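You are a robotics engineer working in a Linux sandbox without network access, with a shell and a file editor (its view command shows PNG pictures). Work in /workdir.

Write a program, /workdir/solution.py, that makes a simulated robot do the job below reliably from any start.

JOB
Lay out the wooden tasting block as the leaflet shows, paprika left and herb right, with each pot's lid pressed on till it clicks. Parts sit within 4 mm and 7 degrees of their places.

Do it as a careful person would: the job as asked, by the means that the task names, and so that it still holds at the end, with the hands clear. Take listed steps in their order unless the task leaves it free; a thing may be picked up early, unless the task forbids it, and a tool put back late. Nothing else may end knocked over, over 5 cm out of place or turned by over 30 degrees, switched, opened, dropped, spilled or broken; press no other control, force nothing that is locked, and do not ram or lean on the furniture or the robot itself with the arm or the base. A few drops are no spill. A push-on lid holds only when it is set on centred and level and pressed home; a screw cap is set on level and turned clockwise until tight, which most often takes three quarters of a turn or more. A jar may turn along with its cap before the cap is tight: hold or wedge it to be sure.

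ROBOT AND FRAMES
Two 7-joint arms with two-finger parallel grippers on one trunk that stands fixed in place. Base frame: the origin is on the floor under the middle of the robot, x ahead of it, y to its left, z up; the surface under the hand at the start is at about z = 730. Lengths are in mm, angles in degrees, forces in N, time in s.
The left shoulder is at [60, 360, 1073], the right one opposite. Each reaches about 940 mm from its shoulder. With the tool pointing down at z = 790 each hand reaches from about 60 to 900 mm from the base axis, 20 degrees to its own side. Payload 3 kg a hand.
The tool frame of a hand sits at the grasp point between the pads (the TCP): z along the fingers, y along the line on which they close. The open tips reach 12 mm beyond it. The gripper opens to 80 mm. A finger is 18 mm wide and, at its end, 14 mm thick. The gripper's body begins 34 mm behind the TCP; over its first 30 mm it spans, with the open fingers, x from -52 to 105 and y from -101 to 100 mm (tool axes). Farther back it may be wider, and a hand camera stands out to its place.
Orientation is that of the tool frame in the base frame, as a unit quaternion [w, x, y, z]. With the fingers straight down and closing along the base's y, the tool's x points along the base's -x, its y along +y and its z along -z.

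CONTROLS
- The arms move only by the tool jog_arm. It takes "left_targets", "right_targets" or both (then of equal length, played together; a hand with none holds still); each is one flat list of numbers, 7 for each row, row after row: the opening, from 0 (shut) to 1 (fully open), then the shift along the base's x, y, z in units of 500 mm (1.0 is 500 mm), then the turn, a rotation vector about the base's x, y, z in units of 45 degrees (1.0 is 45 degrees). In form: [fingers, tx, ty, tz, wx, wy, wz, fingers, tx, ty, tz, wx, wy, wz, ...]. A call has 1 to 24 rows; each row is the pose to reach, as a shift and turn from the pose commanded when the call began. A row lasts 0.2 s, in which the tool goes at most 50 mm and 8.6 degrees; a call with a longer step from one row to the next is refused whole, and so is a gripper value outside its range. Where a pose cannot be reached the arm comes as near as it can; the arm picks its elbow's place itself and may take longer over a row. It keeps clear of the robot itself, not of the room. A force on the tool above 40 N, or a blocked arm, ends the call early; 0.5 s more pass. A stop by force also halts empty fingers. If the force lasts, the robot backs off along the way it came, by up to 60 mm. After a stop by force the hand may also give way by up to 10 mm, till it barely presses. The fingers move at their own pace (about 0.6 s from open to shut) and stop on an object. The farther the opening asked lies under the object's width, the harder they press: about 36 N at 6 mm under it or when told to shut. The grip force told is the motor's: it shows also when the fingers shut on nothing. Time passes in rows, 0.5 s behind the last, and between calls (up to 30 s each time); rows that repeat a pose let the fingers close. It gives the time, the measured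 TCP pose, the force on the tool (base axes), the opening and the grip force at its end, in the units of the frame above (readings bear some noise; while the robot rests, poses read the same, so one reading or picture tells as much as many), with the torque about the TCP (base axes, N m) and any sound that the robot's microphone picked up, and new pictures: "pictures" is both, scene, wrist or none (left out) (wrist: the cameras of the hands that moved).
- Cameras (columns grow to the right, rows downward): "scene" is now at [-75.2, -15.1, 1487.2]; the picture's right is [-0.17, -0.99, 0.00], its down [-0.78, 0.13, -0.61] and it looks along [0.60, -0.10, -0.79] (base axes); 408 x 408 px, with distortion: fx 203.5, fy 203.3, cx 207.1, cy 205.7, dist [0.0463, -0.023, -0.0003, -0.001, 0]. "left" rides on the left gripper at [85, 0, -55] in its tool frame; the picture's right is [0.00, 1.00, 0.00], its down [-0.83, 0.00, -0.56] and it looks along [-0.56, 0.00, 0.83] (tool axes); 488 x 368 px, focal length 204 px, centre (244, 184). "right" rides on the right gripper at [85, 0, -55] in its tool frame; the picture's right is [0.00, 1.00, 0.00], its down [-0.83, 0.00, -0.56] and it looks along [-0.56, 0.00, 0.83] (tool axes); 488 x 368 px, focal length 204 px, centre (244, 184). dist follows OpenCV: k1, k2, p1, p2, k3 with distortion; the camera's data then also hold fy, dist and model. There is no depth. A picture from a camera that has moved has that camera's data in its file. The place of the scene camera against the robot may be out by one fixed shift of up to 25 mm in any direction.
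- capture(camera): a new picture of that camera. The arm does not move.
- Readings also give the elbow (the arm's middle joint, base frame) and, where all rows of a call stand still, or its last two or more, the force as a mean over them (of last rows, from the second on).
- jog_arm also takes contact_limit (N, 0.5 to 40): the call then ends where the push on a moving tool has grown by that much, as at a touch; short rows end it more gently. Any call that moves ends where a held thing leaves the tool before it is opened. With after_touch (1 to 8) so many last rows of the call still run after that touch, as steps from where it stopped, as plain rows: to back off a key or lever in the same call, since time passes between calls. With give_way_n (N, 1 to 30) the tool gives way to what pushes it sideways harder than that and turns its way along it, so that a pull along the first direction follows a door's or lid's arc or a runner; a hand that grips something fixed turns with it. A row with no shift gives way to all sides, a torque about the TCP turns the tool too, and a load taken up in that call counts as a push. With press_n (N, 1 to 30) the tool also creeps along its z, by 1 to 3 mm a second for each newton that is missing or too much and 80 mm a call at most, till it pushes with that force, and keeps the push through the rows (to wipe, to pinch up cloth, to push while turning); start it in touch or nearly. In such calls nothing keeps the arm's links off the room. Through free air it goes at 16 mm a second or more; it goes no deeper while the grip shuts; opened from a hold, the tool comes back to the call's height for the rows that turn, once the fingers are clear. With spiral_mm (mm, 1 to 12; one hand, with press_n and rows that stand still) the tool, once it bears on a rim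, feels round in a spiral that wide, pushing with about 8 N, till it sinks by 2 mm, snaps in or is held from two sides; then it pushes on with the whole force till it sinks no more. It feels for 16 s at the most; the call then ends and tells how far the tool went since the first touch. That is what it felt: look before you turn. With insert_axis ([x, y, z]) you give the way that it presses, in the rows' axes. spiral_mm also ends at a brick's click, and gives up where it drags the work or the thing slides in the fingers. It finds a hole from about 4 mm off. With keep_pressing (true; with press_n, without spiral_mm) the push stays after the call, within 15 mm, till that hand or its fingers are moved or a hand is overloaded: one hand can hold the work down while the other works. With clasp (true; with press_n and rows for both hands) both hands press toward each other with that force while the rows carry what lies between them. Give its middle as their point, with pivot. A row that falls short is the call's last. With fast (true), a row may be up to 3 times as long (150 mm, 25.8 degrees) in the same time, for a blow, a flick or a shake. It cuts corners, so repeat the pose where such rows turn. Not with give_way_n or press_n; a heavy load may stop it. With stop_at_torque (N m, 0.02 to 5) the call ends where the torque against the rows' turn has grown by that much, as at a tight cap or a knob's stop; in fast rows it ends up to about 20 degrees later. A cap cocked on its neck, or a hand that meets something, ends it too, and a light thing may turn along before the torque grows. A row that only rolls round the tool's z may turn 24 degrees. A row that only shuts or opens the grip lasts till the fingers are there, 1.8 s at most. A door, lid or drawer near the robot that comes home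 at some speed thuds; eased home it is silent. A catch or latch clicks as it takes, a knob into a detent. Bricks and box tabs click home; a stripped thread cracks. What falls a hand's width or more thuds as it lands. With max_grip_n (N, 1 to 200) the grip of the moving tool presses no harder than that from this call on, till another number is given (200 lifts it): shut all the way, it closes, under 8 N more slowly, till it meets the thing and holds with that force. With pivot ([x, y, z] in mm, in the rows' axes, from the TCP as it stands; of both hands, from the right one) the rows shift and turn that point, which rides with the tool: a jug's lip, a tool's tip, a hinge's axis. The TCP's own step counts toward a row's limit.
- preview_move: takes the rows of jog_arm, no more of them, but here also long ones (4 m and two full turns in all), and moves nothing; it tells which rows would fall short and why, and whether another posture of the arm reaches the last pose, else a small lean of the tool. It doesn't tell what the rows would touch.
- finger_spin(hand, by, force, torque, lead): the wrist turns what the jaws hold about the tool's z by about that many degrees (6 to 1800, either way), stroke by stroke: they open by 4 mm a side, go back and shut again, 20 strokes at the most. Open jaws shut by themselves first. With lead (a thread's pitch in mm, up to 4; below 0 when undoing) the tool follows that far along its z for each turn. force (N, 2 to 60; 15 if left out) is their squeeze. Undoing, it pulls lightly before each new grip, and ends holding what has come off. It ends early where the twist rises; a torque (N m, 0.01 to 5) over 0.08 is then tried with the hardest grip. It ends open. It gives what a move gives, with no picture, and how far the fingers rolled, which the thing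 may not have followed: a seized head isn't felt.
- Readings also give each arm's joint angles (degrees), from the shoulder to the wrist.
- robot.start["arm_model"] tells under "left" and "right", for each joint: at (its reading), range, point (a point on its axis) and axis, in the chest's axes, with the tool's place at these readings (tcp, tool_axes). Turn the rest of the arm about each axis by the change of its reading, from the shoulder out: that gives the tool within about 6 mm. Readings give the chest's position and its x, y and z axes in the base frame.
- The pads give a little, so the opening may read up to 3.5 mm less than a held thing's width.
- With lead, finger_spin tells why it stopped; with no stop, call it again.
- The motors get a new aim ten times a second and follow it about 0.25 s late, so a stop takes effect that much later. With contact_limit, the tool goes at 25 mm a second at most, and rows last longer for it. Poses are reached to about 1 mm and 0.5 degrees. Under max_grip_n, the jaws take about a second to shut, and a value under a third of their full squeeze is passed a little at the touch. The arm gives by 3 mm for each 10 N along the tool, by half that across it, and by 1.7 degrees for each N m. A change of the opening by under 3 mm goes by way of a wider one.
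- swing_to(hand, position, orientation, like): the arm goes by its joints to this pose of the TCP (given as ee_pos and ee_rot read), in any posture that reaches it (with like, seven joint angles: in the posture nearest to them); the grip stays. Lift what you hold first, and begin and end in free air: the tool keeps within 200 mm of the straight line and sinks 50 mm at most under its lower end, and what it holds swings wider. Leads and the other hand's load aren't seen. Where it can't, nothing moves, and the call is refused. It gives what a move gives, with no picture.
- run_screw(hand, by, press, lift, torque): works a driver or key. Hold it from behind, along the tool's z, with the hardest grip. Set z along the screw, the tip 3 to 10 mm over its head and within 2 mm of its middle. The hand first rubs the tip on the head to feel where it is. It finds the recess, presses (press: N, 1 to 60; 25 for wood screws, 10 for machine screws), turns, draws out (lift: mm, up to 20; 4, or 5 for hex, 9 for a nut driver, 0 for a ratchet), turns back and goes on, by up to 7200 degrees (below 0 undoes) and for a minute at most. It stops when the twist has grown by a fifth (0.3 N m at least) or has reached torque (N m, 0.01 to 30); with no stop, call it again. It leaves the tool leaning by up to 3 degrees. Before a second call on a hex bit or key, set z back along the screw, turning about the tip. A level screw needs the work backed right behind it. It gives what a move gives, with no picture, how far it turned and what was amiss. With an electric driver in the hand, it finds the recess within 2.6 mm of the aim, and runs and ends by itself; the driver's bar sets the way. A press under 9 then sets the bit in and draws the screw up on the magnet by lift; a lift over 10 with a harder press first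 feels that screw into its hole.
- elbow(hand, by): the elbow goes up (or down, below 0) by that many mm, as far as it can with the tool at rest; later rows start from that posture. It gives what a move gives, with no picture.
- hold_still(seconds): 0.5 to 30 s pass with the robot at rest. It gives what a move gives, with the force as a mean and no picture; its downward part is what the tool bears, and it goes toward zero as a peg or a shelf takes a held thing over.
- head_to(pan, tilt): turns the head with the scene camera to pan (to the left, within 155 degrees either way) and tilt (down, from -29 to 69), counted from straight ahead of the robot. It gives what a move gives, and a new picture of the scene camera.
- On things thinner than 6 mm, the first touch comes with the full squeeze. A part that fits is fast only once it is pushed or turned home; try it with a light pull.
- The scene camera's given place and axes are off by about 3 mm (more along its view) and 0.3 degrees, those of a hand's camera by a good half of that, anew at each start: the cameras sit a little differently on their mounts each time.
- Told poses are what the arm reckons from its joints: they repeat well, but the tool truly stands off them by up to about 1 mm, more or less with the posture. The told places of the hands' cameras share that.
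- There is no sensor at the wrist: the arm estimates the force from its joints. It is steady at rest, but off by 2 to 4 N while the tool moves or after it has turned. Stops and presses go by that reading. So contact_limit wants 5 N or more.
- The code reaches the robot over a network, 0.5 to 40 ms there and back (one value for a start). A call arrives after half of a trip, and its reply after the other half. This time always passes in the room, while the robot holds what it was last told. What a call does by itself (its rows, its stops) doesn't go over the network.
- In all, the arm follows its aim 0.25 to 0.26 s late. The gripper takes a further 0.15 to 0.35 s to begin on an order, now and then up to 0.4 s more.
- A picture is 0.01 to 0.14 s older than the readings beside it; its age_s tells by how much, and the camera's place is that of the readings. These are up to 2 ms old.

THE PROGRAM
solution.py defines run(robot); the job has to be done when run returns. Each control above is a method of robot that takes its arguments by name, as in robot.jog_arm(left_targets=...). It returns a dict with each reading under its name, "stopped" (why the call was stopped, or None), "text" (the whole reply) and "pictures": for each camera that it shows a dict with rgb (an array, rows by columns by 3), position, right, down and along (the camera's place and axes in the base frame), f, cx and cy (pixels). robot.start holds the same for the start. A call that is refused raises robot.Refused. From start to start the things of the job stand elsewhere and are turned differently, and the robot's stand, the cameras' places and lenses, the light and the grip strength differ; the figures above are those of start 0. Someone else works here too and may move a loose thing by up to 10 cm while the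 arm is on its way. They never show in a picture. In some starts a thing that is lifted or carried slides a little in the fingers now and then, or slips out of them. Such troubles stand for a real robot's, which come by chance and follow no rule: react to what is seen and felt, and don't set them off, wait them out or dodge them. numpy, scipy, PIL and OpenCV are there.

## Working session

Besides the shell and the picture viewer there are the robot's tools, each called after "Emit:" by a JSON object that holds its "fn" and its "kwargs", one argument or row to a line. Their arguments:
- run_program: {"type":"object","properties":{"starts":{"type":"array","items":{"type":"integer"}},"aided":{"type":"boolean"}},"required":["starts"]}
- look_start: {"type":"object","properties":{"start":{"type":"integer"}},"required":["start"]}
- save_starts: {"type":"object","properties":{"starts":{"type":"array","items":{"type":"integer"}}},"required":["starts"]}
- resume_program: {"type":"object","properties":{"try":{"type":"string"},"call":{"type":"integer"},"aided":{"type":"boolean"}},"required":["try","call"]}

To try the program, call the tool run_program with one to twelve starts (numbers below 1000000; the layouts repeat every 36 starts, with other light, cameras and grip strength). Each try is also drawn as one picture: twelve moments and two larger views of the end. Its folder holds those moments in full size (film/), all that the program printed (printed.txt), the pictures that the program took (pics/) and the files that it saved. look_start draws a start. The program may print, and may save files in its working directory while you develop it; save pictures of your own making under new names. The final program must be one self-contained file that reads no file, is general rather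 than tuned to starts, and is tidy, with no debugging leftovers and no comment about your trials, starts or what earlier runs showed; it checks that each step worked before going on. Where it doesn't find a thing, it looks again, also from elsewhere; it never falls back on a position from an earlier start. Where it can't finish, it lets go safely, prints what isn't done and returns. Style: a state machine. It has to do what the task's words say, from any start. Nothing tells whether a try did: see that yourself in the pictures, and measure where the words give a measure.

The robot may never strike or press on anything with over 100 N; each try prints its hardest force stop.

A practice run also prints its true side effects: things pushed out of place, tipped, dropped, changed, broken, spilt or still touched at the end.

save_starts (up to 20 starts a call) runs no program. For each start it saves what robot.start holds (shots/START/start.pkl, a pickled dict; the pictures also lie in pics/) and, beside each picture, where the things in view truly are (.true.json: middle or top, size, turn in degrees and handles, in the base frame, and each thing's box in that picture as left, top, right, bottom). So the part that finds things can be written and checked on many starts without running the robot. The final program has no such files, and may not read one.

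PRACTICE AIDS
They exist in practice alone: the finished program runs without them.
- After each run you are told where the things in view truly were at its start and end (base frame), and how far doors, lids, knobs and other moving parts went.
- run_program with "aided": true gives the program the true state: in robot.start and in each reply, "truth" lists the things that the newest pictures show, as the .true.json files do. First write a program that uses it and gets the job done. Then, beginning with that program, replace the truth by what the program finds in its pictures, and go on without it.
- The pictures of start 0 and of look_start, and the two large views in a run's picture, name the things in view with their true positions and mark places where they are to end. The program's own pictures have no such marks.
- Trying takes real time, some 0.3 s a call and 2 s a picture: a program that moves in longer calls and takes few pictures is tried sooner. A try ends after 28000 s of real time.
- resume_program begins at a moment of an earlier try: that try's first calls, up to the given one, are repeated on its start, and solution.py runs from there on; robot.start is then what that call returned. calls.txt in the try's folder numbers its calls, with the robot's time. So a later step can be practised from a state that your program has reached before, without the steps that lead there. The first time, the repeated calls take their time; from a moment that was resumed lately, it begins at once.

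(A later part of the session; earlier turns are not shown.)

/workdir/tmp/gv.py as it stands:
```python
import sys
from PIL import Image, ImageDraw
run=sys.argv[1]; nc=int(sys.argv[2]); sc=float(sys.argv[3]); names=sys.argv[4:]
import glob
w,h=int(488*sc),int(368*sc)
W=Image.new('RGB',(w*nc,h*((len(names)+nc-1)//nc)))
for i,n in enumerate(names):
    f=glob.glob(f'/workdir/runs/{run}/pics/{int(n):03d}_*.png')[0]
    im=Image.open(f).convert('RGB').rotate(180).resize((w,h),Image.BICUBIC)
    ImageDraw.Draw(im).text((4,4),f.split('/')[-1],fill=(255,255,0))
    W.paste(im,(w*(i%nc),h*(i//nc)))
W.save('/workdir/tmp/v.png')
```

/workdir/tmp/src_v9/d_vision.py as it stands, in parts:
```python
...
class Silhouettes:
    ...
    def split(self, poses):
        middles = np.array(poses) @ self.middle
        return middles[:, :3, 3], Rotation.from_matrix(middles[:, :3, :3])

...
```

```bash
cd /workdir && cat src/e_scene.py
```

```text
from b_motion import *
from d_vision import *


# ---------------------------------------------------------------------------------------------- the scene

def patch(width, length, z, spacing):
    xs, ys = (np.linspace(-side / 2, side / 2, int(side / spacing) + 1) for side in (width, length))
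    return np.stack(np.meshgrid(xs, ys, z), -1).reshape(-1, 3)


# Points at which a thing has its own tint, which is its flavour where no other is named.
SKIN = {"board": patch(680, 280, 0, 30), "block": patch(245, 135, 0, 15), "holder": patch(160, 65, 0, 10),
        "pot": patch(24, 24, HEIGHT["pot"], 4), "lid": np.vstack([cylinder_points(r, 10, 10) for r in (8, 15, 22)]),
        "cracker": np.vstack([patch(0, 48, 66, 2), *(patch(0, 52, z, 52) for z in range(36, 64, 4))]),
        "sign": POINTS["sign"][::2], "spoon": POINTS["spoon"][::2]}
TINT = {"board": "white", "block": "wood", "holder": "dark", "spoon": "wood"}
TABLE_AREA = (380.0, -650.0), (1000.0, 400.0)
MAY_LEAN = (6.0, 6.0, 6.0, 15.0, 15.0, 3.0)


@dataclass(eq=False)
class Thing:
    """A thing, with its pose in the frame of what carries it: another thing, a hand, or nothing.
    Misses are the tool's poses at which taking it failed."""
    kind: str
    flavour: str | None
    local: np.ndarray
    carrier: object = None
    lost: bool = False
    clicked: bool = False
    tumbled: bool = False
    jammed: bool = False
    misses: list = field(default_factory=list)

    def __str__(self):
        return f"{self.flavour or ''} {self.kind}".strip()

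    @property
    def pose(self):
        return self.local if self.carrier is None else self.carrier.pose @ self.local

    def set_pose(self, pose):
        self.local = pose if self.carrier is None else inverse(self.carrier.pose) @ pose

    def put_on(self, carrier, local):
        self.carrier, self.local = carrier, local

    def let_go(self):
        self.put_on(None, self.pose)
        self.lost = self.tumbled = True

    def leaning(self, x, y):
        """The pose of a part that leans by these angles in its opening in the block."""
        pivot = shift(z=DEPTH["block"] / 2)
        return self.pose @ pivot @ nudge([0, 0, 0, -y, x, 0]) @ inverse(pivot)

    @property
    def held(self):
        return isinstance(self.carrier, Arm)

    @property
    def astray(self):
        """Whether this is a thin part that is neither seated nor held, or a round one that has toppled."""
        return self.carrier is None and (self.kind in THIN or lean_of(self.pose) > 30)

    @property
    def middle(self):
        return self.pose @ shift(z=HEIGHT.get(self.kind, 0.0) / 2)

    @property
    def tint(self):
        return TINT.get(self.kind, self.flavour)

    @property
    def looks(self):
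        return LOOKS[self.kind, self.flavour]

    @property
    def solids(self):
        margin = 2.5 * (self.kind in THIN + ROUND)
        return [(self.pose, np.array(low) - margin, np.array(high) + margin) for low, high in BOXES[self.kind]]


def solids_of(things):
    return [solid for thing in things for solid in thing.solids]


def area_around(pose, reach):
    return pose[:2, 3] - reach, pose[:2, 3] + reach


def spun_level(pose):
    """A pose, spun about its z axis by the least that makes its x axis level."""
    return pose @ turn("z", wrap(2 * np.degrees(np.arctan2(-pose[2, 0], pose[2, 1]))) / 2)


def likeliest(thing, pose):
    """Of the poses in which a part looks the same, the likeliest one. The top of a cracker or lid is its higher
    end or, where it lies flat, the end that is farther from where its foot was. A spoon lies on its bowl's flat."""
    if thing.kind in ("cracker", "lid"):
        ends, flat = (pose, pose @ overturned(thing.kind)), abs(pose[2, 2]) <= 0.45
        pose = min(ends, key=lambda end: np.linalg.norm((end - thing.pose)[:2, 3]) if flat else lean_of(end))
    if thing.kind in ROUND or thing.kind == "spoon" and lean_of(pose) > 50:
        return spun_level(pose)
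    return min(pose, pose @ turn("z", 180), key=lambda front: angle_between(thing.pose, front))


class Scene:
    """What is known of the things on the table."""

    def __init__(self):
        self.things = []
        self.board = self.block = None

    def all(self, kind):
        return [thing for thing in self.things if thing.kind == kind]

    def others(self, *left_out):
        return [thing for thing in self.things if not (thing.lost or thing.held or thing in left_out)]

    def solids(self, thing):
        """What may hide a thing."""
        below = [thing.carrier] if thing.kind == "lid" else []
        return solids_of(self.others(thing, *below))

    def obstacles(self, *left_out):
        return np.vstack([apply(thing.pose, POINTS[thing.kind]) for thing in self.others(*left_out)])

    @property
    def board_solid(self):
        return self.board.pose, *slab_box((*BOARD_SIZE, BOARD_Z - TABLE_Z))

    def ground(self, points, *left_out):
        """The height of the highest thing at each point, as seen from above."""
        heights = np.full(points.shape[:-1], TABLE_Z)
        for pose, low, high in [self.board_solid, *solids_of(self.others(*left_out))]:
            if lean_of(pose) < 20:
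                x, y = np.moveaxis((points[..., :2] - pose[:2, 3]) @ pose[:2, :2], -1, 0)
                over = (low[0] < x) & (x < high[0]) & (low[1] < y) & (y < high[1])
                heights = np.maximum(heights, over * (pose[2, 3] + high[2]))
        return heights

    def inside_board(self, pose):
        """How far a place lies inside the board's edge."""
        return (np.array(BOARD_SIZE) / 2 - np.abs(apply(inverse(self.board.pose), pose[:3, 3])[:2])).min()

    def share(self, thing, views, tint=None, reach=2.5):
        """The share of a thing that has its tint within reach, of all that is in sight and not before its like."""
        tint = tint or thing.tint
        if tint is None:
            return max(self.share(thing, views, flavour) for flavour in FLAVOURS)
        points, matches = apply(thing.pose, SKIN[thing.kind]), []
        alike = solids_of(other for other in self.others(thing)
                          if thing.kind in THIN and other.tint == tint and other.kind in THIN + ROUND)
        for view in views:
            seen = view.sees(points, self.solids(thing)) & view.sees(points + 90 * unit(points - view.eye), alike)
            matches += list(view.tint_gaps(points[seen], tint) < reach)
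        return np.mean(matches) if len(matches) >= 10 else 0.0

    def try_at(self, thing, pose, views):
        """Fit a thing near a pose and leave it there; gives the fit, and the share of it that has the right tint."""
        thing.set_pose(pose)
        solids = self.solids(thing)
        best = fit(thing.looks, pose, views, solids, MAY_LEAN if lean_of(pose) > 5 else ON_LEVEL)
        if thing.kind == "lid" and thing.carrier is None and best.support < 0.8:
            leaning = fit(thing.looks, best.pose, views, solids, MAY_LEAN, reaches=(8, 6, 4, 3, 2, 1.5, 1.5))
            best = leaning if leaning.support > best.support + 0.15 and leaning.pose[2, 3] > TABLE_Z - 3 else best
        thing.set_pose(best.pose)
        return best, self.share(thing, views) * (best.count >= 15)

    def measure(self, thing, views):
        """Refine the pose of a thing that should be about where it was; tells whether it is."""
        before = thing.pose
        least, least_last, most_doubt = (0.4, 0.4, 2.5) if thing.kind in ROUND else (0.45, 0.2, 1.0)
        for recent in (views, views[-1:])[:len(views)]:
            found, share = self.try_at(thing, before, recent)
            if share > 0.35 and found.support > least and found.last_support > least_last and found.doubt < most_doubt:
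                return True
        thing.set_pose(before)
        return False

    def gapes(self, part, views):
        """Whether the opening in which a part should stand is dark and empty."""
        height = DEPTH[part.carrier.kind] + 0.5
        rings = [apply(part.pose, cylinder_points(radius, height, height)) for radius in (1.5, 8)]
        shades = [np.divide(*(np.median(view.sample(view.project(ring)[None])) + 1 for ring in rings))
                  for view in views if view.sees(rings[0], self.solids(part)).all()]
        return bool(shades) and np.median(shades) < 0.18

    def confirm(self, thing, views):
        """Whether a thing is where it is thought to be. A thin part may lean a little in its opening.
        On the block, a spoon's tint alone does not tell."""
        if thing.kind == "spoon" and thing.carrier is self.block and self.gapes(thing, views):
            return False
        if thing.kind in THIN or thing.clicked:
            return self.share(thing, views, reach=4.5) > 0.35
        return self.measure(thing, views)

    def spoon_lean(self, spoon, views):
        """How far a spoon leans in its hole, along x and y: the angles at which its bowl shows most clearly."""
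        angles = np.array([pair for pair in product(range(-7, 8), repeat=2) if np.hypot(*pair) < 7.5])
        poses, solids = [spoon.leaning(*pair) for pair in angles], self.solids(spoon)
        clearness = sum(rim_match(view, poses, solids) for view in views)
        return angles[np.argmax(clearness * (1 - 0.025 * np.hypot(*angles.T)))]

    def cracker_lean(self, cracker, views):
        """How far a cracker leans in its slot: the angle at which the edges of its top show most clearly."""
        angles = np.arange(-7.5, 8, 0.5)
        poses = [cracker.leaning(angle, 0) for angle in angles]
        steps = [Sighting(cracker.looks, pose, views, (), 1).steps.max(1) for pose in poses]
        clearness = [np.log(step.clip(0.7, 8) / 0.7).sum() / max(len(step), 1) for step in steps]
        return angles[np.argmax(gaussian_filter1d(clearness, 1) - 0.01 * np.abs(angles))]

    def stances(self, thing, pose):
        """The poses that a thing may have where it shows from above."""
        if thing.kind in ROUND:
            inside = self.inside_board(pose)
            return [pose] * int(inside > -30) + [shift(z=TABLE_Z - BOARD_Z) @ pose] * int(-130 < inside < -15)
        if thing.kind == "board":
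            return [pose if pose[0, 1] > 0 else pose @ turn("z", 180)]
        return [pose, pose @ turn("z", 180)]

    def find(self, thing, views, area):
        """Look for a thing, with what it carries, anywhere in an area; tells whether it was found."""
        before, rated = thing.local, []
        load = [part for part in self.others() if part.carrier is thing]
        foot = {"block": BOARD_Z + BLOCK_SIZE[2], "holder": BOARD_Z + HOLDER_SIZE[2]}.get(thing.kind, BOARD_Z)
        taken = [other.pose for other in self.others(thing)
                 if other.kind in (thing.kind, *ROUND) and other.carrier is None]
        for pose in search(thing.looks, views, foot, area, 2 if thing.kind in ("board", "block") else 8):
            if all(distance(pose, other) > 35 for other in taken):
                for stance in self.stances(thing, pose):
                    found, share = self.try_at(thing, stance, views)
                    agreement = found.support * share
                    if load and agreement > 0.2:
                        agreement *= np.sqrt(np.mean([self.share(part, views) for part in load]))
                    rated.append((agreement, thing.local))
        agreement, local = max(rated, key=lambda item: item[0], default=(0, None))
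        thing.lost = agreement < {"board": 0.2, "lid": 0.55, "pot": 0.3}.get(thing.kind, 0.4)
        thing.local = before if thing.lost else local
        return not thing.lost

    def settle(self, thing, views):
        """Fit a round part level on the ground or, failing that, as it seems to lie; gives the fit's support."""
        pose = thing.pose
        x, y, _ = apply(pose, UP * HEIGHT[thing.kind])
        level = shift(x, y, self.ground(cylinder_points(15, 0, 0) + [x, y, 0], thing).max())
        support = self.try_at(thing, level, views)[0].support if thing.carrier is None and lean_of(pose) < 25 else 0.0
        return support if support > 0.7 else self.try_at(thing, pose, views)[0].support

    def find_again(self, thing, views, places, area):
        """Look for a lost thing in an area; a part may be seated at one of some places, or lie anyhow.
        It is left at the best guess, and a round one is checked by its edges."""
        if thing.kind not in THIN + ROUND:
            return self.find(thing, views, area)
        table = shift(z=TABLE_Z), *slab_box((4000, 4000, 10))
        leaflet = self.board.pose @ LEAFLET[0], *LEAFLET[1:]
        solids = [table, leaflet, self.board_solid, *self.solids(thing)]
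        alike = [leaflet, *solids_of(other for other in self.others(thing) if other.tint == thing.tint)]
        alike += [table] * (thing.tint == "wood")
        silhouettes = Silhouettes(thing.kind, thing.tint, views, solids, alike, lambda spots: self.ground(spots, thing))
        pose, quality = silhouettes.search(area, [place.pose for place in places])
        thing.put_on(None, likeliest(thing, pose))
        upright = lean_of(thing.pose) < 12
        seat = next((place for place in places if upright and distance(place.pose, thing.pose) < 5), None)
        if seat:
            thing.put_on(seat.carrier, seat.local)
        if thing.kind in ROUND:
            thing.lost = quality * self.settle(thing, views) < 0.2
        else:
            thing.lost = not (self.confirm(thing, views) if seat else quality > 0.35)
        return not thing.lost

    def add(self, kind, flavour, views):
        """Look for one more thing of the set; a holder comes full, and its parts' tints tell their flavours."""
        thing = Thing(kind, flavour, np.eye(4))
        parts = [Thing(part, None, shift(x, y, -DEPTH[kind]), thing)
                 for part, openings in HOLDER_OPENINGS.items() for x, y, *_ in openings if kind == "holder"]
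        self.things += [thing, *parts]
        self.find(thing, views, TABLE_AREA)
        for part in parts:
            if part.kind != "spoon" and not thing.lost:
                part.flavour = max(FLAVOURS, key=lambda tint: self.share(part, views, tint))
            part.lost = thing.lost or self.share(part, views) < 0.25
        return thing

    def find_block(self, views):
        self.things = []
        self.block = self.add("block", None, views)
        return not self.block.lost

    def take_stock(self, views):
        """Look for everything else; tells whether the set is complete."""
        self.things = [self.block]
        self.board = self.add("board", None, views)
        for kind, flavours in (("holder", (None, None)), ("lid", FLAVOURS), ("pot", FLAVOURS)):
            for flavour in flavours:
                self.add(kind, flavour, views)
        found = Counter((thing.kind, thing.flavour) for thing in self.others())
        return not self.board.lost and all(
            found[kind, flavour] == (3 if kind == "cracker" else 1)
            for kind, flavour in STEPS if kind != "spoon") and found["spoon", None] == 2
```

```bash
cd /workdir && cat src/c_plan.py; cat tmp/dev.py
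```

```text
from e_scene import *


# ---------------------------------------------------------------------------------------------- planning

# Per kind: the height of the grasp point over the foot, and the part's width between the pads there.
GRASP_HEIGHT = {"cracker": 59.0, "sign": 56.0, "spoon": 60.0, "pot": 33.0, "lid": 13.5}
GRASP_WIDTH = {"cracker": 3.2, "sign": 4.0, "spoon": 8.0, "pot": 44.0, "lid": 50.5}
# The yaws at which the fingers close on a part's faces; a round part has one on every side.
FACE_YAWS = {"cracker": (90, 270), "sign": (0, 180), "spoon": (0, 180), **dict.fromkeys(ROUND, range(0, 360, 15))}
# Where a part can be pinched as it lies: the point, the part's axis along which the fingers close, the width.
PINCHES = {
    "cracker": [((0, y, z), 0, 3.2) for y in (-18, 0, 18) for z in (10, 18, 33, 49, 57)]
    + [((0, 0, z), 1, 54.0) for z in (12, 18, 33, 49, 55)] + [((0, y, 33.5), 2, 67.0) for y in (-13, 0, 13)],
    "sign": [((0, 0, z), axis, width) for z in (11, 18, 25) for axis, width in ((0, 14.0), (1, 4.0))]
    + [((x, 0, 52), 1, 4.0) for x in (-13, 0, 13)] + [((0, 0, 52), 0, 42.0), ((0, 0, 32), 2, 64.0)],
    "spoon": [((0, 0, z), 0, 8.0) for z in (12, 20, 30, 44)] + [((0, 0, 69), 0, 20.0)],
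    "pot": [((0, 0, 8), 0, 44.0)],
    "lid": [],
}
MEETING_POINT = (520.0, 0.0, 970.0)


@dataclass(eq=False)
class Place:
    """Where a part is to stand, in the frame of the thing that takes it (the board, to set it down a while)."""
    kind: str
    flavour: str | None
    carrier: Thing
    local: np.ndarray

    @property
    def pose(self):
        return self.carrier.pose @ self.local

    @property
    def depth(self):
        return DEPTH.get(self.carrier.kind, 0.0)

    def takes(self, part):
        return part.kind == self.kind and (part.flavour == self.flavour or None in (part.flavour, self.flavour))


def leaflet_places(scene):
    """The places of all parts, in the leaflet's order."""
    places = []
    for kind, flavour in STEPS:
        if kind == "lid":
            pot = next(pot for pot in scene.all("pot") if pot.flavour == flavour)
            places.append(Place(kind, flavour, pot, shift(z=HEIGHT["pot"] - DEPTH["pot"])))
        else:
            side = -1 if flavour == "paprika" else 1
            places += [Place(kind, flavour, scene.block, shift(side * x, y, -DEPTH["block"]))
                       for x, y, *_ in BLOCK_OPENINGS[kind]]
    return places


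@dataclass
class Grasp:
    """The tool's pose in a part's frame, the part's width between the pads, and what the grasp's oddness costs.
    The fingers come wider open by room, and may stop short by slack. Only a plain grasp can put a part in."""
    pose: np.ndarray
    width: float
    cost: float
    plain: bool = True
    room: float = 0.0
    slack: float = 3.5

    @property
    def open_to_take(self):
        return min(80.0, self.width + min(14.0, 3 * self.width) + self.room)

    @property
    def open_to_leave(self):
        return self.width + min(8.0, 2 * self.width)


@dataclass
class Transfer:
    """One hand takes a part to a place, and spins it on the way. Putting it in has failed so many times."""
    cost: float
    arm: Arm = None
    part: Thing = None
    place: Place = None
    grasp: Grasp = None
    spin: float = 0.0
    failures: int = 0

    @property
    def take(self):
        return self.part.pose @ self.grasp.pose

    @property
    def put(self):
        return self.place.pose @ turn("z", self.spin) @ self.grasp.pose

    @property
    def holding(self):
        return max(1.0, self.grasp.width - 5) < self.arm.opening < 1.04 * self.grasp.width + 0.7

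    @property
    def may_face_back(self):
        return self.part.kind == "spoon" and self.part.tumbled and self.grasp.plain


def lifted(pose, height):
    """A tool's pose, moved up in the plane of its pads."""
    return shift(*height * unit(UP - pose[2, 1] * pose[:3, 1])) @ pose


def tips_below(tilt):
    """How far the fingertips of a tilted hand reach below its grasp point."""
    return 12 * np.cos(np.radians(tilt)) + 9.5 * abs(np.sin(np.radians(tilt)))


def plain_grasps(kind):
    """Ways to hold an upright part, the plainest first."""
    found, height, width = [], GRASP_HEIGHT[kind], GRASP_WIDTH[kind]
    if kind in ROUND:
        for tilt in (0, 8, -8, 16, -16, 24, -24, 32, -32, 40, -40, 46, -46, 52, -52):
            tips = tips_below(tilt) - tips_below(0) if kind == "lid" else 0.0
            offsets = [(0, 0), (4, 0)] + [(0, 6)] * (abs(tilt) > 30)
            offsets += [(4, 6), (5, 9)] * (kind == "pot" and abs(tilt) > 35)
            for up, back in offsets:
                pose = tool_pose((-back * np.sign(tilt), 0, height + tips + up), 0, tilt)
                found.append(Grasp(pose, width, abs(tilt) + 2 * up + 1.5 * back))
    else:
        asides = {"cracker": (0, 12, -12), "sign": (0, 9, -9), "spoon": (0,)}[kind]
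        tilts = 0, 8, -8, 16, -16, 23, -23, 30, -30, 36, -36
        for yaw, tilt, up, aside in product(FACE_YAWS[kind], tilts, (0, 4, 8), asides):
            pose = turn("z", yaw) @ tool_pose((aside, 0, height + up), 0, tilt)
            found.append(Grasp(pose, width, abs(tilt) + 1.5 * up + abs(aside)))
    return sorted(found, key=lambda grasp: grasp.cost)


def takeover_grasps(kind):
    """Ways to take a part from the other hand: by its top, or a thin one by its side or foot, to pass it back."""
    side = 18 * (kind == "cracker")
    tops = [(abs(tilt) + 2 * up, (0, 0, GRASP_HEIGHT[kind] + up), tilt)
            for tilt in (0, 16, -16, 30, -30) for up in (0, 5)]
    others = [(90, (-side, 0, 13), 90), (100, (0, 0, 8), 180), (110, (-side, 0, 10), 125), (120, (side, 0, 10), -125),
              (130, (-side, 0, 33), 90), (160, (-side, 0, 56), 90), (170, (side, 0, 56), -90)]
    return [Grasp(turn("z", yaw) @ tool_pose(point, 0, tilt), GRASP_WIDTH[kind], cost, abs(tilt) < 90, room=16)
            for cost, point, tilt in tops + others * (kind in THIN) for yaw in FACE_YAWS[kind]]


GRASPS = {kind: plain_grasps(kind) for kind in THIN + ROUND}
TAKEOVERS = {kind: takeover_grasps(kind) for kind in THIN + ROUND}


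def pose_cost(arm, pose, opening, obstacles):
    """What it costs to bring the tool down to a pose; infinity where it would not get there untouched."""
    if arm.kinematics.spare_reach(pose) < 3:
        return np.inf
    fingers, body = gripper_gaps(pose, opening, obstacles, BOARD_Z)
    if fingers < 2 or body < 4:
        return np.inf
    strain = arm.kinematics.strain(pose) + arm.kinematics.cramp(arm.above(pose))
    if strain < np.inf and lean_of(pose) < 155:
        body = min(body, arm.kinematics.wrist_gap(pose, obstacles))
    return np.inf if body < 4 else max(0.0, 4 - fingers) * 2 + max(0.0, 14 - body) * 1.5 + strain


def best_spin(arm, grasp, pose, spins, opening, obstacles):
    """The cheapest of some spins (None for any) that make no difference to a part at a pose, and its cost."""
    ahead = np.degrees(np.arctan2(*(pose[:2, 3] - arm.kinematics.shoulder[:2])[::-1]))
    stride = 5 if lean_of(grasp.pose) < 145 else 15
    spins = spins or [(0.0, ahead - tool_angles(pose @ grasp.pose)[0] + spin) for spin in range(0, 360, stride)]
    best = np.inf, None
    options = [(extra + 0.02 * abs(wrap(tool_angles(pose @ turn("z", spin) @ grasp.pose)[0] - ahead)), spin)
               for extra, spin in spins]
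    for extra, spin in sorted(options):
        if extra < best[0]:
            cost = extra + pose_cost(arm, pose @ turn("z", spin) @ grasp.pose, opening, obstacles)
            if cost < best[0]:
                best = cost, spin
    return best


def near(points, pose):
    return points[np.linalg.norm(points[:, :2] - pose[:2, 3], axis=1) < 330]


def spins_to_take(part):
    """A round part may be taken from any side, but a leaning one only near its two level sides."""
    if part.kind in THIN:
        return [(0.0, 0)]
    downhill = np.degrees(np.arctan2(part.pose[2, 1], part.pose[2, 0]))
    spins = [(abs(aside) / 2, downhill + side + aside) for side in (0, 180) for aside in (0, 10, -10, 20, -20)]
    return None if lean_of(part.pose) < 8 else spins


def spins_to_leave(place):
    return None if place.kind in ROUND or not place.depth else [(0.0, 0)] + [(40.0, 180)] * (place.kind == "cracker")


def plan_direct(arms, part, place, obstacles, limit=np.inf):
    """The cheapest way to take a part to a place in one go; one without an arm if none is under the limit."""
    at_start, at_goal = near(obstacles, part.pose), near(obstacles, place.pose)
    best = Transfer(limit)
    for grasp, arm in product(GRASPS[part.kind], arms):
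        cost = grasp.cost + 3 * arm.parked
        if cost < best.cost:
            taking, first = best_spin(arm, grasp, part.pose, spins_to_take(part), grasp.open_to_take, at_start)
            if cost + taking < best.cost:
                leaving, last = best_spin(arm, grasp, place.pose, spins_to_leave(place), grasp.open_to_leave, at_goal)
                if cost + taking + leaving < best.cost:
                    spun = replace(grasp, pose=turn("z", first) @ grasp.pose)
                    best = Transfer(cost + taking + leaving, arm, part, place, spun, last - first)
    return best


def plan_onward(transfers, places, obstacles):
    """The way to the first of some places that a part reaches with the hand and grasp of any of some transfers."""
    for place, transfer in product(places, transfers):
        cost, spin = best_spin(transfer.arm, transfer.grasp, place.pose, spins_to_leave(place),
                               transfer.grasp.open_to_leave, near(obstacles, place.pose))
        if cost < np.inf:
            return replace(transfer, cost=cost, place=place, spin=spin)
    return None


def pinches(part):
    """Ways to pinch a part from above as it lies, each with the pose to which the tool must be free to go.
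    From there it feels its way on, so that the tips find the surface under a flat part."""
    for point, axis, width in PINCHES[part.kind]:
        closing = part.pose[:3, axis]
        level = width > 5 and abs(closing[2]) < min(0.75, 10 / width)
        yaw, bank = np.degrees([np.arctan2(-closing[0], closing[1]), 0.0 if level else np.arcsin(closing[2])])
        for side, tilt, short, room in product((1, -1), (0, 14, -14, 28, -28, 42, -42), (0, 5, 9, 13, 17), (8, 0)):
            if abs(bank) < 50:
                tool = tool_pose(apply(part.pose, point), yaw + 90 * (1 - side), tilt, side * bank)
                cost = 0.6 * abs(tilt) + 0.5 * abs(bank) + short - room
                grasp = inverse(part.pose) @ tool @ shift(z=-min(short, 4))
                yield Grasp(grasp, width, cost, False, room, max(short, 4)), tool @ shift(z=-short)


def takeovers(kind, grasp):
    """The grasps with which the other hand keeps clear of one that holds a part; on a round one they cross."""
    hand = apply(grasp.pose, gripper_points(grasp.open_to_leave))
    for other in TAKEOVERS[kind]:
        _, parallel, alongside = (other.pose[:3, :3] * grasp.pose[:3, :3]).sum(0)
        if alongside < 0.5 and (kind in THIN or abs(parallel) < 0.14):
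            if min(gripper_gaps(other.pose, other.open_to_take, hand)) > 6:
                yield other


def plan_pinch(arms, part, place, obstacles, limit):
    """The cheapest way to pick a part up as it lies, for the other hand to take it over."""
    obstacles, own, best = near(obstacles, part.pose), apply(part.pose, POINTS[part.kind]), Transfer(limit)
    for grasp, free in sorted(pinches(part), key=lambda item: item[0].cost):
        if grasp.cost + 60 >= best.cost:
            break
        path = (lifted(part.pose @ grasp.pose, height) for height in (0, 12, 24, 36))
        if (all(min(gripper_gaps(pose, grasp.open_to_take, own)) > 2.5 for pose in path)
                and gripper_gaps(free, grasp.width, obstacles)[0] > 0.5):
            missed = sum(distance(free, miss) < 25 and angle_between(free, miss) < 10 for miss in part.misses)
            for arm in arms:
                cost = grasp.cost + 60 + 30 * missed + pose_cost(arm, free, grasp.open_to_take, obstacles)
                following = next(takeovers(part.kind, grasp), None) if cost < best.cost else None
                if following and cost + following.cost / 2 < best.cost:
                    best = Transfer(cost + following.cost / 2, arm, part, place, grasp)
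    return best


def meeting_pose(*transfers):
    """A pose of a part in free air at which two hands, each from its own side, hold it with ease."""
    turns = Rotation.from_quat(np.random.default_rng(0).normal(size=(6000, 4))).as_matrix()
    awkwardness = 0.0
    for transfer in transfers:
        tools, easy = turns @ transfer.grasp.pose[:3, :3], [0.25, 0.8 * transfer.arm.kinematics.inward, -0.55]
        awkwardness += (np.abs(tools[:, 2, 1]) > 0.8) - tools[:, :, 2] @ easy
    for rotation in turns[np.argsort(awkwardness)[:200]]:
        pose = shift(*MEETING_POINT)
        pose[:3, :3] = rotation
        if all(transfer.arm.kinematics.strain(pose @ transfer.grasp.pose @ shift(z=-back)) < 5
               for transfer in transfers for back in (0, 90)):
            return pose
    raise Setback("the hands cannot meet")


def plan_takeover(transfer, arm, places, obstacles):
    """How another hand takes a part over: so that it can put it in one of some places, or else can pass it back."""
    options = [replace(transfer, arm=arm, grasp=grasp) for grasp in takeovers(transfer.part.kind, transfer.grasp)]
    return (plan_onward([option for option in options if option.grasp.plain], places, obstacles)
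            or next((option for option in options if not option.grasp.plain), None))


def resting_places(scene, arms, part):
    """Free spots for a part on the board and just before it, first those that both hands reach best.
    A thin part topples there, so it also wants room."""
    obstacles = scene.obstacles(part)
    spots = [shift(x, y) for x, y, _ in patch(BOARD_SIZE[0] - 80, BOARD_SIZE[1] - 70, 0, 35)]
    spots += [shift(x, -BOARD_SIZE[1] / 2 - 50, TABLE_Z - BOARD_Z) for x in np.linspace(-280, 280, 9)]
    places = [Place(part.kind, part.flavour, scene.board, spot) for spot in spots]
    room = {place: np.linalg.norm(obstacles[:, :2] - place.pose[:2, 3], axis=1).min() for place in places}

    def merit(place):
        reach = min(arm.kinematics.spare_reach(tool_pose(place.pose[:3, 3])) for arm in arms)
        return reach + 4 * min(room[place], 110) * (part.kind in THIN)

    return sorted((place for place in places if room[place] > 42), key=merit, reverse=True)


def easiest(arms, frames, position, yaws):
    """An arm, and its poses at a position in each of some frames, at the one of some yaws that it takes most easily."""
    ways = [(arm, [frame @ tool_pose(position, yaw) for frame in frames]) for arm, yaw in product(arms, yaws)]
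    return min(ways, key=lambda way: sum(map(way[0].kinematics.strain, way[1])) + 3 * way[0].parked)


def surroundings(scene, part):
    """All other things, and the ground around a part."""
    floor = patch(170, 170, 0, 4) + part.middle[:3, 3]
    return np.vstack([scene.obstacles(part), np.c_[floor[:, :2], scene.ground(floor, part)]])


def plan_drag(scene, arms, part):
    """An arm, the pose at which its fingertips rest on a part, and the way along which the part gains most room:
    from walls beside it, and from tall things that the hand would meet."""
    obstacles = near(surroundings(scene, part), part.pose)
    own = apply(part.pose, np.vstack([box_points(*box) for box in BOXES[part.kind]]))
    x, y, _ = part.middle[:3, 3]
    top = own[np.linalg.norm(own[:, :2] - [x, y], axis=1) < 10, 2].max()
    walls, tall = (obstacles[obstacles[:, 2] > height] for height in (own[:, 2].min() + 5, top + 25))
    low, high = np.array(BOXES[part.kind], float).transpose(1, 0, 2)
    ways = {bearing: 36 * turn("z", bearing)[:3, 0] for bearing in range(0, 360, 30)}

    def room(way):
        gaps = (box_gaps(apply(inverse(part.pose), walls - share * way), low, high).min() for share in (0.3, 0.6, 1))
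        return sum(gaps) + 2 * np.linalg.norm(tall[:, :2] - way[:2] - [x, y], axis=1).min(initial=140)

    roomiest = sorted(ways, key=lambda bearing: -room(ways[bearing]))[:4]
    for tilt, bearing, ahead in product((0, -15, 15, -30, 30), roomiest, (0, 0.17)):
        for side, arm in product((0, 180, 90, 270), sorted(arms, key=lambda arm: arm.parked)):
            start = tool_pose([x, y, top + tips_below(tilt)] + ahead * ways[bearing], bearing + side, tilt)
            if all(pose_cost(arm, pose, 4, obstacles) < np.inf for pose in (start, shift(*ways[bearing]) @ start)):
                return arm, start, ways[bearing]
    return None


def plan(scene, arms, part, place):
    """The next transfer that brings a part to its place: straight there, or by way of a rest or the other hand."""
    obstacles = surroundings(scene, part) if part.astray else scene.obstacles(part)
    upright = lean_of(part.pose) < (50 if part.kind in THIN else 8)
    best = plan_direct(arms, part, place, obstacles) if upright else Transfer(np.inf)
    if part.astray:
        pinch = plan_pinch(arms, part, place, obstacles, best.cost)
        best = pinch if pinch.arm else best
    if part.kind in ROUND and best.cost > 45:
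        for rest in resting_places(scene, arms, part)[:16]:
            onward = plan_direct(arms, Thing(part.kind, part.flavour, rest.pose), place, obstacles, best.cost - 25)
            if onward.arm:
                first = plan_direct(arms, part, rest, obstacles, 2 * (best.cost - 25 - onward.cost))
                if first.arm:
                    best = replace(first, cost=first.cost / 2 + 25 + onward.cost)
    return best


def yaw_of(pose):
    return np.degrees(np.arctan2(pose[1, 0], pose[0, 0]))


import pickle, time, traceback
LOG, CALLS, NOTES = [], [], []
CUR = {'state': '', 'job': None}
def note(*a):
    j = CUR['job']
    NOTES.append('%6.1f #%d ' % (j.body.reading['time_s'], len(CALLS)) + ' '.join(str(x) for x in a))
def fmt(p):
    return '(%.1f %.1f %.1f y%.1f l%.1f)' % (*p[:3, 3], yaw_of(p), lean_of(p))
class Proxy:
    def __init__(s, r): s._r = r; s.start = r.start; s.Refused = r.Refused
    def __getattr__(s, n):
        f = getattr(s._r, n)
        def g(**k):
            r = f(**k); CALLS.append((n, k, {a: b for a, b in r.items() if a not in ('pictures', 'truth')}))
            if n == 'capture':
                P = dict(r['pictures'][k['camera']]); j = CUR['job']
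                P['tag'] = CUR['state']; P['truth'] = r.get('truth'); P['t'] = j.body.reading['time_s']; P['call'] = len(CALLS)
                if k['camera'] != 'scene':
                    arm = j.body.arms[k['camera']]
                    P['ee'] = arm.pose[:3, 3]; P['R'] = arm.pose[:3, :3]; P['opening'] = arm.opening; P['hand'] = arm.name; P['mount'] = arm.mount; P['bias'] = arm.bias
                    P['things'] = [(t.kind, t.flavour, t.pose, t.lost, t.held, j.scene.things.index(t.carrier) if t.carrier in j.scene.things else None) for t in j.scene.things]
                LOG.append(P)
            if r.get('heard'): note('  HEARD', r['heard'])
            if r.get('stopped') and 'as much as was asked' not in r['stopped']: note('  STOPPED', r['stopped'])
            return r
        return g
def _wrap_state(name):
    f = getattr(Job, name)
    def g(self):
        t = self.transfer
        CUR['state'] = name + (' %s' % t.part if t and t.part and name not in ('choose', 'inspect', 'seek', 'finish', 'sight', 'straighten', 'drag', 'centre') else '')
        note(CUR['state'].upper(), 'pic', len(LOG))
        try: r = f(self)
        except Setback as e:
            note('  SETBACK', e); raise
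        if name in ('choose', 'divert') and r.name in ('APPROACH', 'CARRY'):
            t = self.transfer
            note('  plan', t.part, t.arm.name, 'cost %.0f' % t.cost, 'tilt %.0f' % tool_angles(t.take)[1], 'from', fmt(t.part.pose), 'to', t.place.carrier, fmt(t.place.pose), 'spin %.0f' % t.spin, '' if t.grasp.plain else 'PINCH w%.0f at %s' % (t.grasp.width, t.grasp.pose[:3, 3].round()))
        if name == 'take_over':
            t = self.transfer; note('  taken', t.arm.name, t.grasp.plain, t.grasp.pose[:3, 3].round(), 'op', t.arm.opening, self.partner.arm.opening, 'F', self.body.reading[t.arm.name + '_wrist_force'])
        if name == 'grasp': note('  held op', self.transfer.arm.opening)
        if name == 'calibrate':
            for a in self.arms: note('  mount', a.name, np.round(a.bias[:3, 3], 1), np.round(a.mount[:3, 3], 2), np.round(rotation_between(np.eye(4), a.mount), 2))
        if name in ('take_stock', 'seek'):
            for t in self.scene.things:
                if name == 'take_stock' and t.carrier is None or t.lost or t.astray: note('   ', t, fmt(t.pose), 'LOST' * bool(t.lost))
        return r
    setattr(Job, name, g)
for _s in State:
    if _s.name != 'DONE': _wrap_state(_s.name.lower())
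_try_at = Scene.try_at
def _ta(self, thing, pose, views):
    r = _try_at(self, thing, pose, views)
    if not CUR['state'].startswith(('survey', 'take_stock')):
        d = inverse(pose) @ r[0].pose
        note('    fit', thing, len(views), 'n%d s%.2f l%.2f d%.2f a%.2f' % (r[0].count, r[0].support, r[0].last_support, r[0].doubt, r[1]), 'move %.1f %.1f %.2f' % (d[0, 3], d[1, 3], yaw_of(d)), fmt(r[0].pose))
    return r
Scene.try_at = _ta
_search = Silhouettes.search
def _ss(self, area, likely):
    r = _search(self, area, likely); note('    silhouette', self.kind, len(self.views), 'q%.2f' % r[1], fmt(r[0]), 'seat' * any(r[0] is p for p in likely)); return r
Silhouettes.search = _ss
_confirm = Scene.confirm
def _cf(self, thing, views):
    r = _confirm(self, thing, views)
    if thing.kind in THIN: note('    confirm', thing, r, '%.2f' % self.share(thing, views))
    return r
Scene.confirm = _cf
_lean = Scene.cracker_lean
def _ln(self, part, views):
    r = _lean(self, part, views); tr = [min(x['tilt'], 180 - x['tilt']) for P in LOG[-3:] for x in P.get('truth') or [] if 'cracker' in x['name'] and np.linalg.norm(x['centre'] - part.middle[:3, 3]) < 8]
    note('    lean', part, part.local[0, 3], r, 'true', tr[-1:]); return r
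Scene.cracker_lean = _ln
_slean = Scene.spoon_lean
def _sl(self, part, views):
    r = _slean(self, part, views); tr = [x['tilt'] for P in LOG[-9:] for x in P.get('truth') or [] if 'spoon' in x['name'] and np.linalg.norm(x['centre'] - part.middle[:3, 3]) < 8]
    note('    lean', part, part.local[0, 3], r, 'true', tr[-1:]); return r
Scene.spoon_lean = _sl
_touch = Arm.touch
def _tc(self, goal, force, step=2.5, **k):
    r = _touch(self, goal, force, step, **k); note('    touch', force, 'left %.1f' % r, 'op', self.opening); return r
Arm.touch = _tc
def run(robot):
    t0 = time.process_time()
    job = Job(Proxy(robot)); CUR['job'] = job
    try: job.run()
    except Exception:
        print(traceback.format_exc()[-900:])
    finally:
        note('END cpu %.0f' % (time.process_time() - t0))
        open('notes.txt', 'w').write('\n'.join(NOTES) + '\n')
        pickle.dump(LOG, open('log.pkl', 'wb')); pickle.dump(CALLS, open('calls.pkl', 'wb'))
_bm = bowl_match
def bowl_match(view, pose):
    r = _bm(view, pose); note('    bowl %.3f' % r); return r
_pd = plan_drag
def plan_drag(scene, arms, part):
    r = _pd(scene, arms, part); note('    drag plan', part, fmt(part.middle), r and (r[0].name, fmt(r[1]), r[2].round())); return r
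```

```bash
cd /workdir && python3 - <<'E'
import re
for s in (344,341):
    L=open(f'runs/051_start{s}/calls.txt').read().split('\n')
    caps=[l.split() for l in L if 'capture' in l]
    print(s,' '.join(f"{i+3}:#{c[0]}@{float(c[1]):.0f}" for i,c in enumerate(caps)))
E
ls runs/051_start344/pics | head -12; cat runs/051_start344/printed.txt
```

```text
344 3:#16@26 4:#23@35 5:#26@38 6:#29@44 7:#32@47 8:#35@50 9:#43@62 10:#46@65 11:#49@69 12:#58@92 13:#60@93 14:#68@106 15:#70@108 16:#75@116 17:#80@123 18:#82@125 19:#90@137 20:#92@139 21:#97@147 22:#106@162 23:#108@164 24:#117@177 25:#119@179 26:#124@187 27:#129@194 28:#131@196 29:#139@207 30:#141@209 31:#146@218 32:#151@224 33:#153@225 34:#161@236 35:#163@238 36:#168@246 37:#184@275 38:#186@276 39:#194@288 40:#196@290 41:#201@298 42:#206@307 43:#208@309 44:#216@322 45:#218@323 46:#223@332 47:#232@346 48:#234@348 49:#248@370 50:#251@373 51:#254@376 52:#257@385 53:#260@389 54:#263@392 55:#274@425 56:#277@428 57:#280@432 58:#283@440 59:#286@444 60:#289@447 61:#300@481 62:#303@484 63:#306@488 64:#309@496 65:#312@500 66:#315@503 67:#326@538 68:#329@541 69:#332@544 70:#335@554 71:#338@557 72:#341@560 73:#349@588 74:#351@590 75:#359@602 76:#361@604 77:#366@612 78:#376@637 79:#378@639 80:#387@652 81:#389@654 82:#394@662 83:#400@692 84:#402@694 85:#411@708 86:#413@711 87:#418@718 88:#424@732 89:#426@735 90:#434@747 91:#436@749 92:#441@756 93:#450@778 94:#452@781 95:#460@793 96:#462@795 97:#468@804 98:#477@825 99:#479@827 100:#487@840 101:#489@841 102:#494@850 103:#503@873 104:#505@875 105:#513@887 106:#515@888 107:#520@897 108:#528@917 109:#531@920 110:#534@923 111:#537@926 112:#540@928 113:#543@930 114:#546@933 115:#549@935 116:#552@937 117:#580@986 118:#583@990 119:#586@994 120:#589@997 121:#592@999 122:#595@1001 123:#598@1004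 124:#601@1006 125:#604@1008
341 3:#16@25 4:#23@34 5:#26@37 6:#29@42 7:#32@46 8:#35@49 9:#43@61 10:#46@64 11:#49@67 12:#57@88 13:#59@90 14:#67@103 15:#69@105 16:#74@114 17:#79@122 18:#81@123 19:#89@136 20:#91@138 21:#96@146 22:#101@153 23:#103@155 24:#111@168 25:#113@169 26:#118@178 27:#123@183 28:#125@185 29:#135@197 30:#138@201 31:#141@204 32:#144@216 33:#147@219 34:#150@222 35:#154@234 36:#156@235 37:#165@248 38:#167@250 39:#217@315 40:#219@317 41:#276@402 42:#279@406 43:#282@409 44:#285@421 45:#288@425 46:#291@428 47:#299@449 48:#301@452 49:#314@476 50:#317@479 51:#320@482 52:#323@496 53:#326@500 54:#329@503 55:#337@530 56:#339@532 57:#352@556 58:#355@559 59:#358@562 60:#361@576 61:#364@580 62:#367@583 63:#375@612 64:#377@614 65:#390@638 66:#393@641 67:#396@644 68:#399@656 69:#402@660 70:#405@663 71:#413@690 72:#415@692 73:#428@719 74:#431@722 75:#434@725 76:#437@737 77:#440@740 78:#443@744 79:#447@756 80:#449@757 81:#457@771 82:#459@772 83:#464@781 84:#480@808 85:#482@810 86:#490@823 87:#492@825 88:#497@833 89:#505@846 90:#507@848 91:#515@861 92:#517@862 93:#522@871 94:#531@884 95:#533@886 96:#541@899 97:#543@901 98:#548@910 99:#558@926 100:#560@928 101:#569@943 102:#571@945 103:#576@953 104:#582@961 105:#584@964 106:#592@974 107:#594@977 108:#599@985 109:#604@991 110:#606@994 111:#614@1005 112:#616@1007 113:#622@1017 114:#631@1032 115:#633@1034 116:#641@1046 117:#643@1049 118:#649@1059 119:#658@1073 120:#660@1075 121:#668@1088 122:#670@1090 123:#675@1098 124:#680@1104 125:#682@1106 126:#690@1120 127:#692@1122 128:#697@1130 129:#701@1135 130:#704@1138 131:#707@1141 132:#710@1145 133:#713@1147 134:#716@1149 135:#719@1152 136:#722@1155
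000_left.json
000_left.png
000_right.json
000_right.png
000_scene.json
000_scene.png
020_left.json
020_left.png
028_right.json
028_right.png
032_right.json
032_right.png
CARRY: the left arm was stopped: stopped (left hand): the held thing left the tool; the commanded pose is now the measured one
Not done: 1 x herb sign
```

```bash
cd /workdir && for s in 344 341; do ls runs/051_start$s/pics/*.png | sed 's/.*\///; s/.png//' | sort -n | tr '\n' ' '; echo; done
```

```text
000_left 000_right 000_scene 020_left 028_right 032_right 036_right 039_right 043_right 053_left 056_left 060_left 071_right 074_right 084_right 086_right 092_right 098_right 100_right 110_right 112_right 118_right 129_left 131_left 141_left 143_left 149_left 155_left 157_left 166_left 168_left 174_left 179_left 181_left 190_left 192_left 198_left 216_right 218_right 227_right 229_right 235_right 240_right 242_right 251_right 253_right 258_right 268_left 270_left 285_right 289_right 292_right 295_right 298_right 302_right 314_right 317_right 320_right 324_right 327_right 330_right 342_right 345_right 348_right 352_right 355_right 358_right 370_right 373_right 376_right 380_right 383_right 386_right 395_left 397_left 405_left 407_left 412_left 423_right 425_right 434_right 436_right 442_right 448_right 451_right 460_right 462_right 467_right 474_right 476_right 484_right 486_right 491_right 501_left 503_left 511_left 513_left 519_left 529_right 531_right 539_right 541_right 546_right 556_left 558_left 566_left 568_left 573_left 582_right 585_right 588_right 591_right 594_right 597_right 600_right 603_right 606_right 635_right 638_right 641_right 644_right 647_right 650_right 653_right 656_right 660_right 
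000_left 000_right 000_scene 020_left 028_right 032_right 036_right 039_right 043_right 053_left 057_left 060_left 070_right 073_right 083_right 085_right 091_right 097_right 100_right 109_right 111_right 118_right 123_right 126_right 135_right 137_right 143_right 148_right 150_right 162_right 165_right 168_right 172_right 175_right 178_right 183_right 185_right 195_right 197_right 251_right 253_right 315_right 318_right 321_right 325_right 328_right 331_right 340_left 342_left 356_right 359_right 362_right 366_right 369_right 372_right 381_left 383_left 397_right 400_right 403_right 406_right 410_right 413_right 422_left 424_left 437_right 440_right 444_right 447_right 450_right 453_right 462_left 464_left 478_right 481_right 484_right 487_right 490_right 493_right 498_right 500_right 508_right 510_right 515_right 532_left 534_left 542_left 544_left 549_left 558_right 560_right 568_right 570_right 575_right 585_left 587_left 595_left 597_left 602_left 612_right 614_right 624_right 626_right 631_right 637_right 639_right 647_right 649_right 655_right 660_right 662_right 670_right 672_right 678_right 687_left 690_left 698_left 700_left 706_left 715_right 717_right 725_right 728_right 733_right 738_right 740_right 748_right 750_right 755_right 759_right 762_right 765_right 768_right 772_right 775_right 778_right 781_right 
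```

```bash
cd /workdir && python3 tmp/gv.py 051_start344 3 1.0 285 289 292 295 298 302 582 585 588 && cp tmp/v.png tmp/v1.png && python3 tmp/gv.py 051_start341 3 1.0 162 165 168 183 185 195 197 251 315
```

```text
(no output)
```

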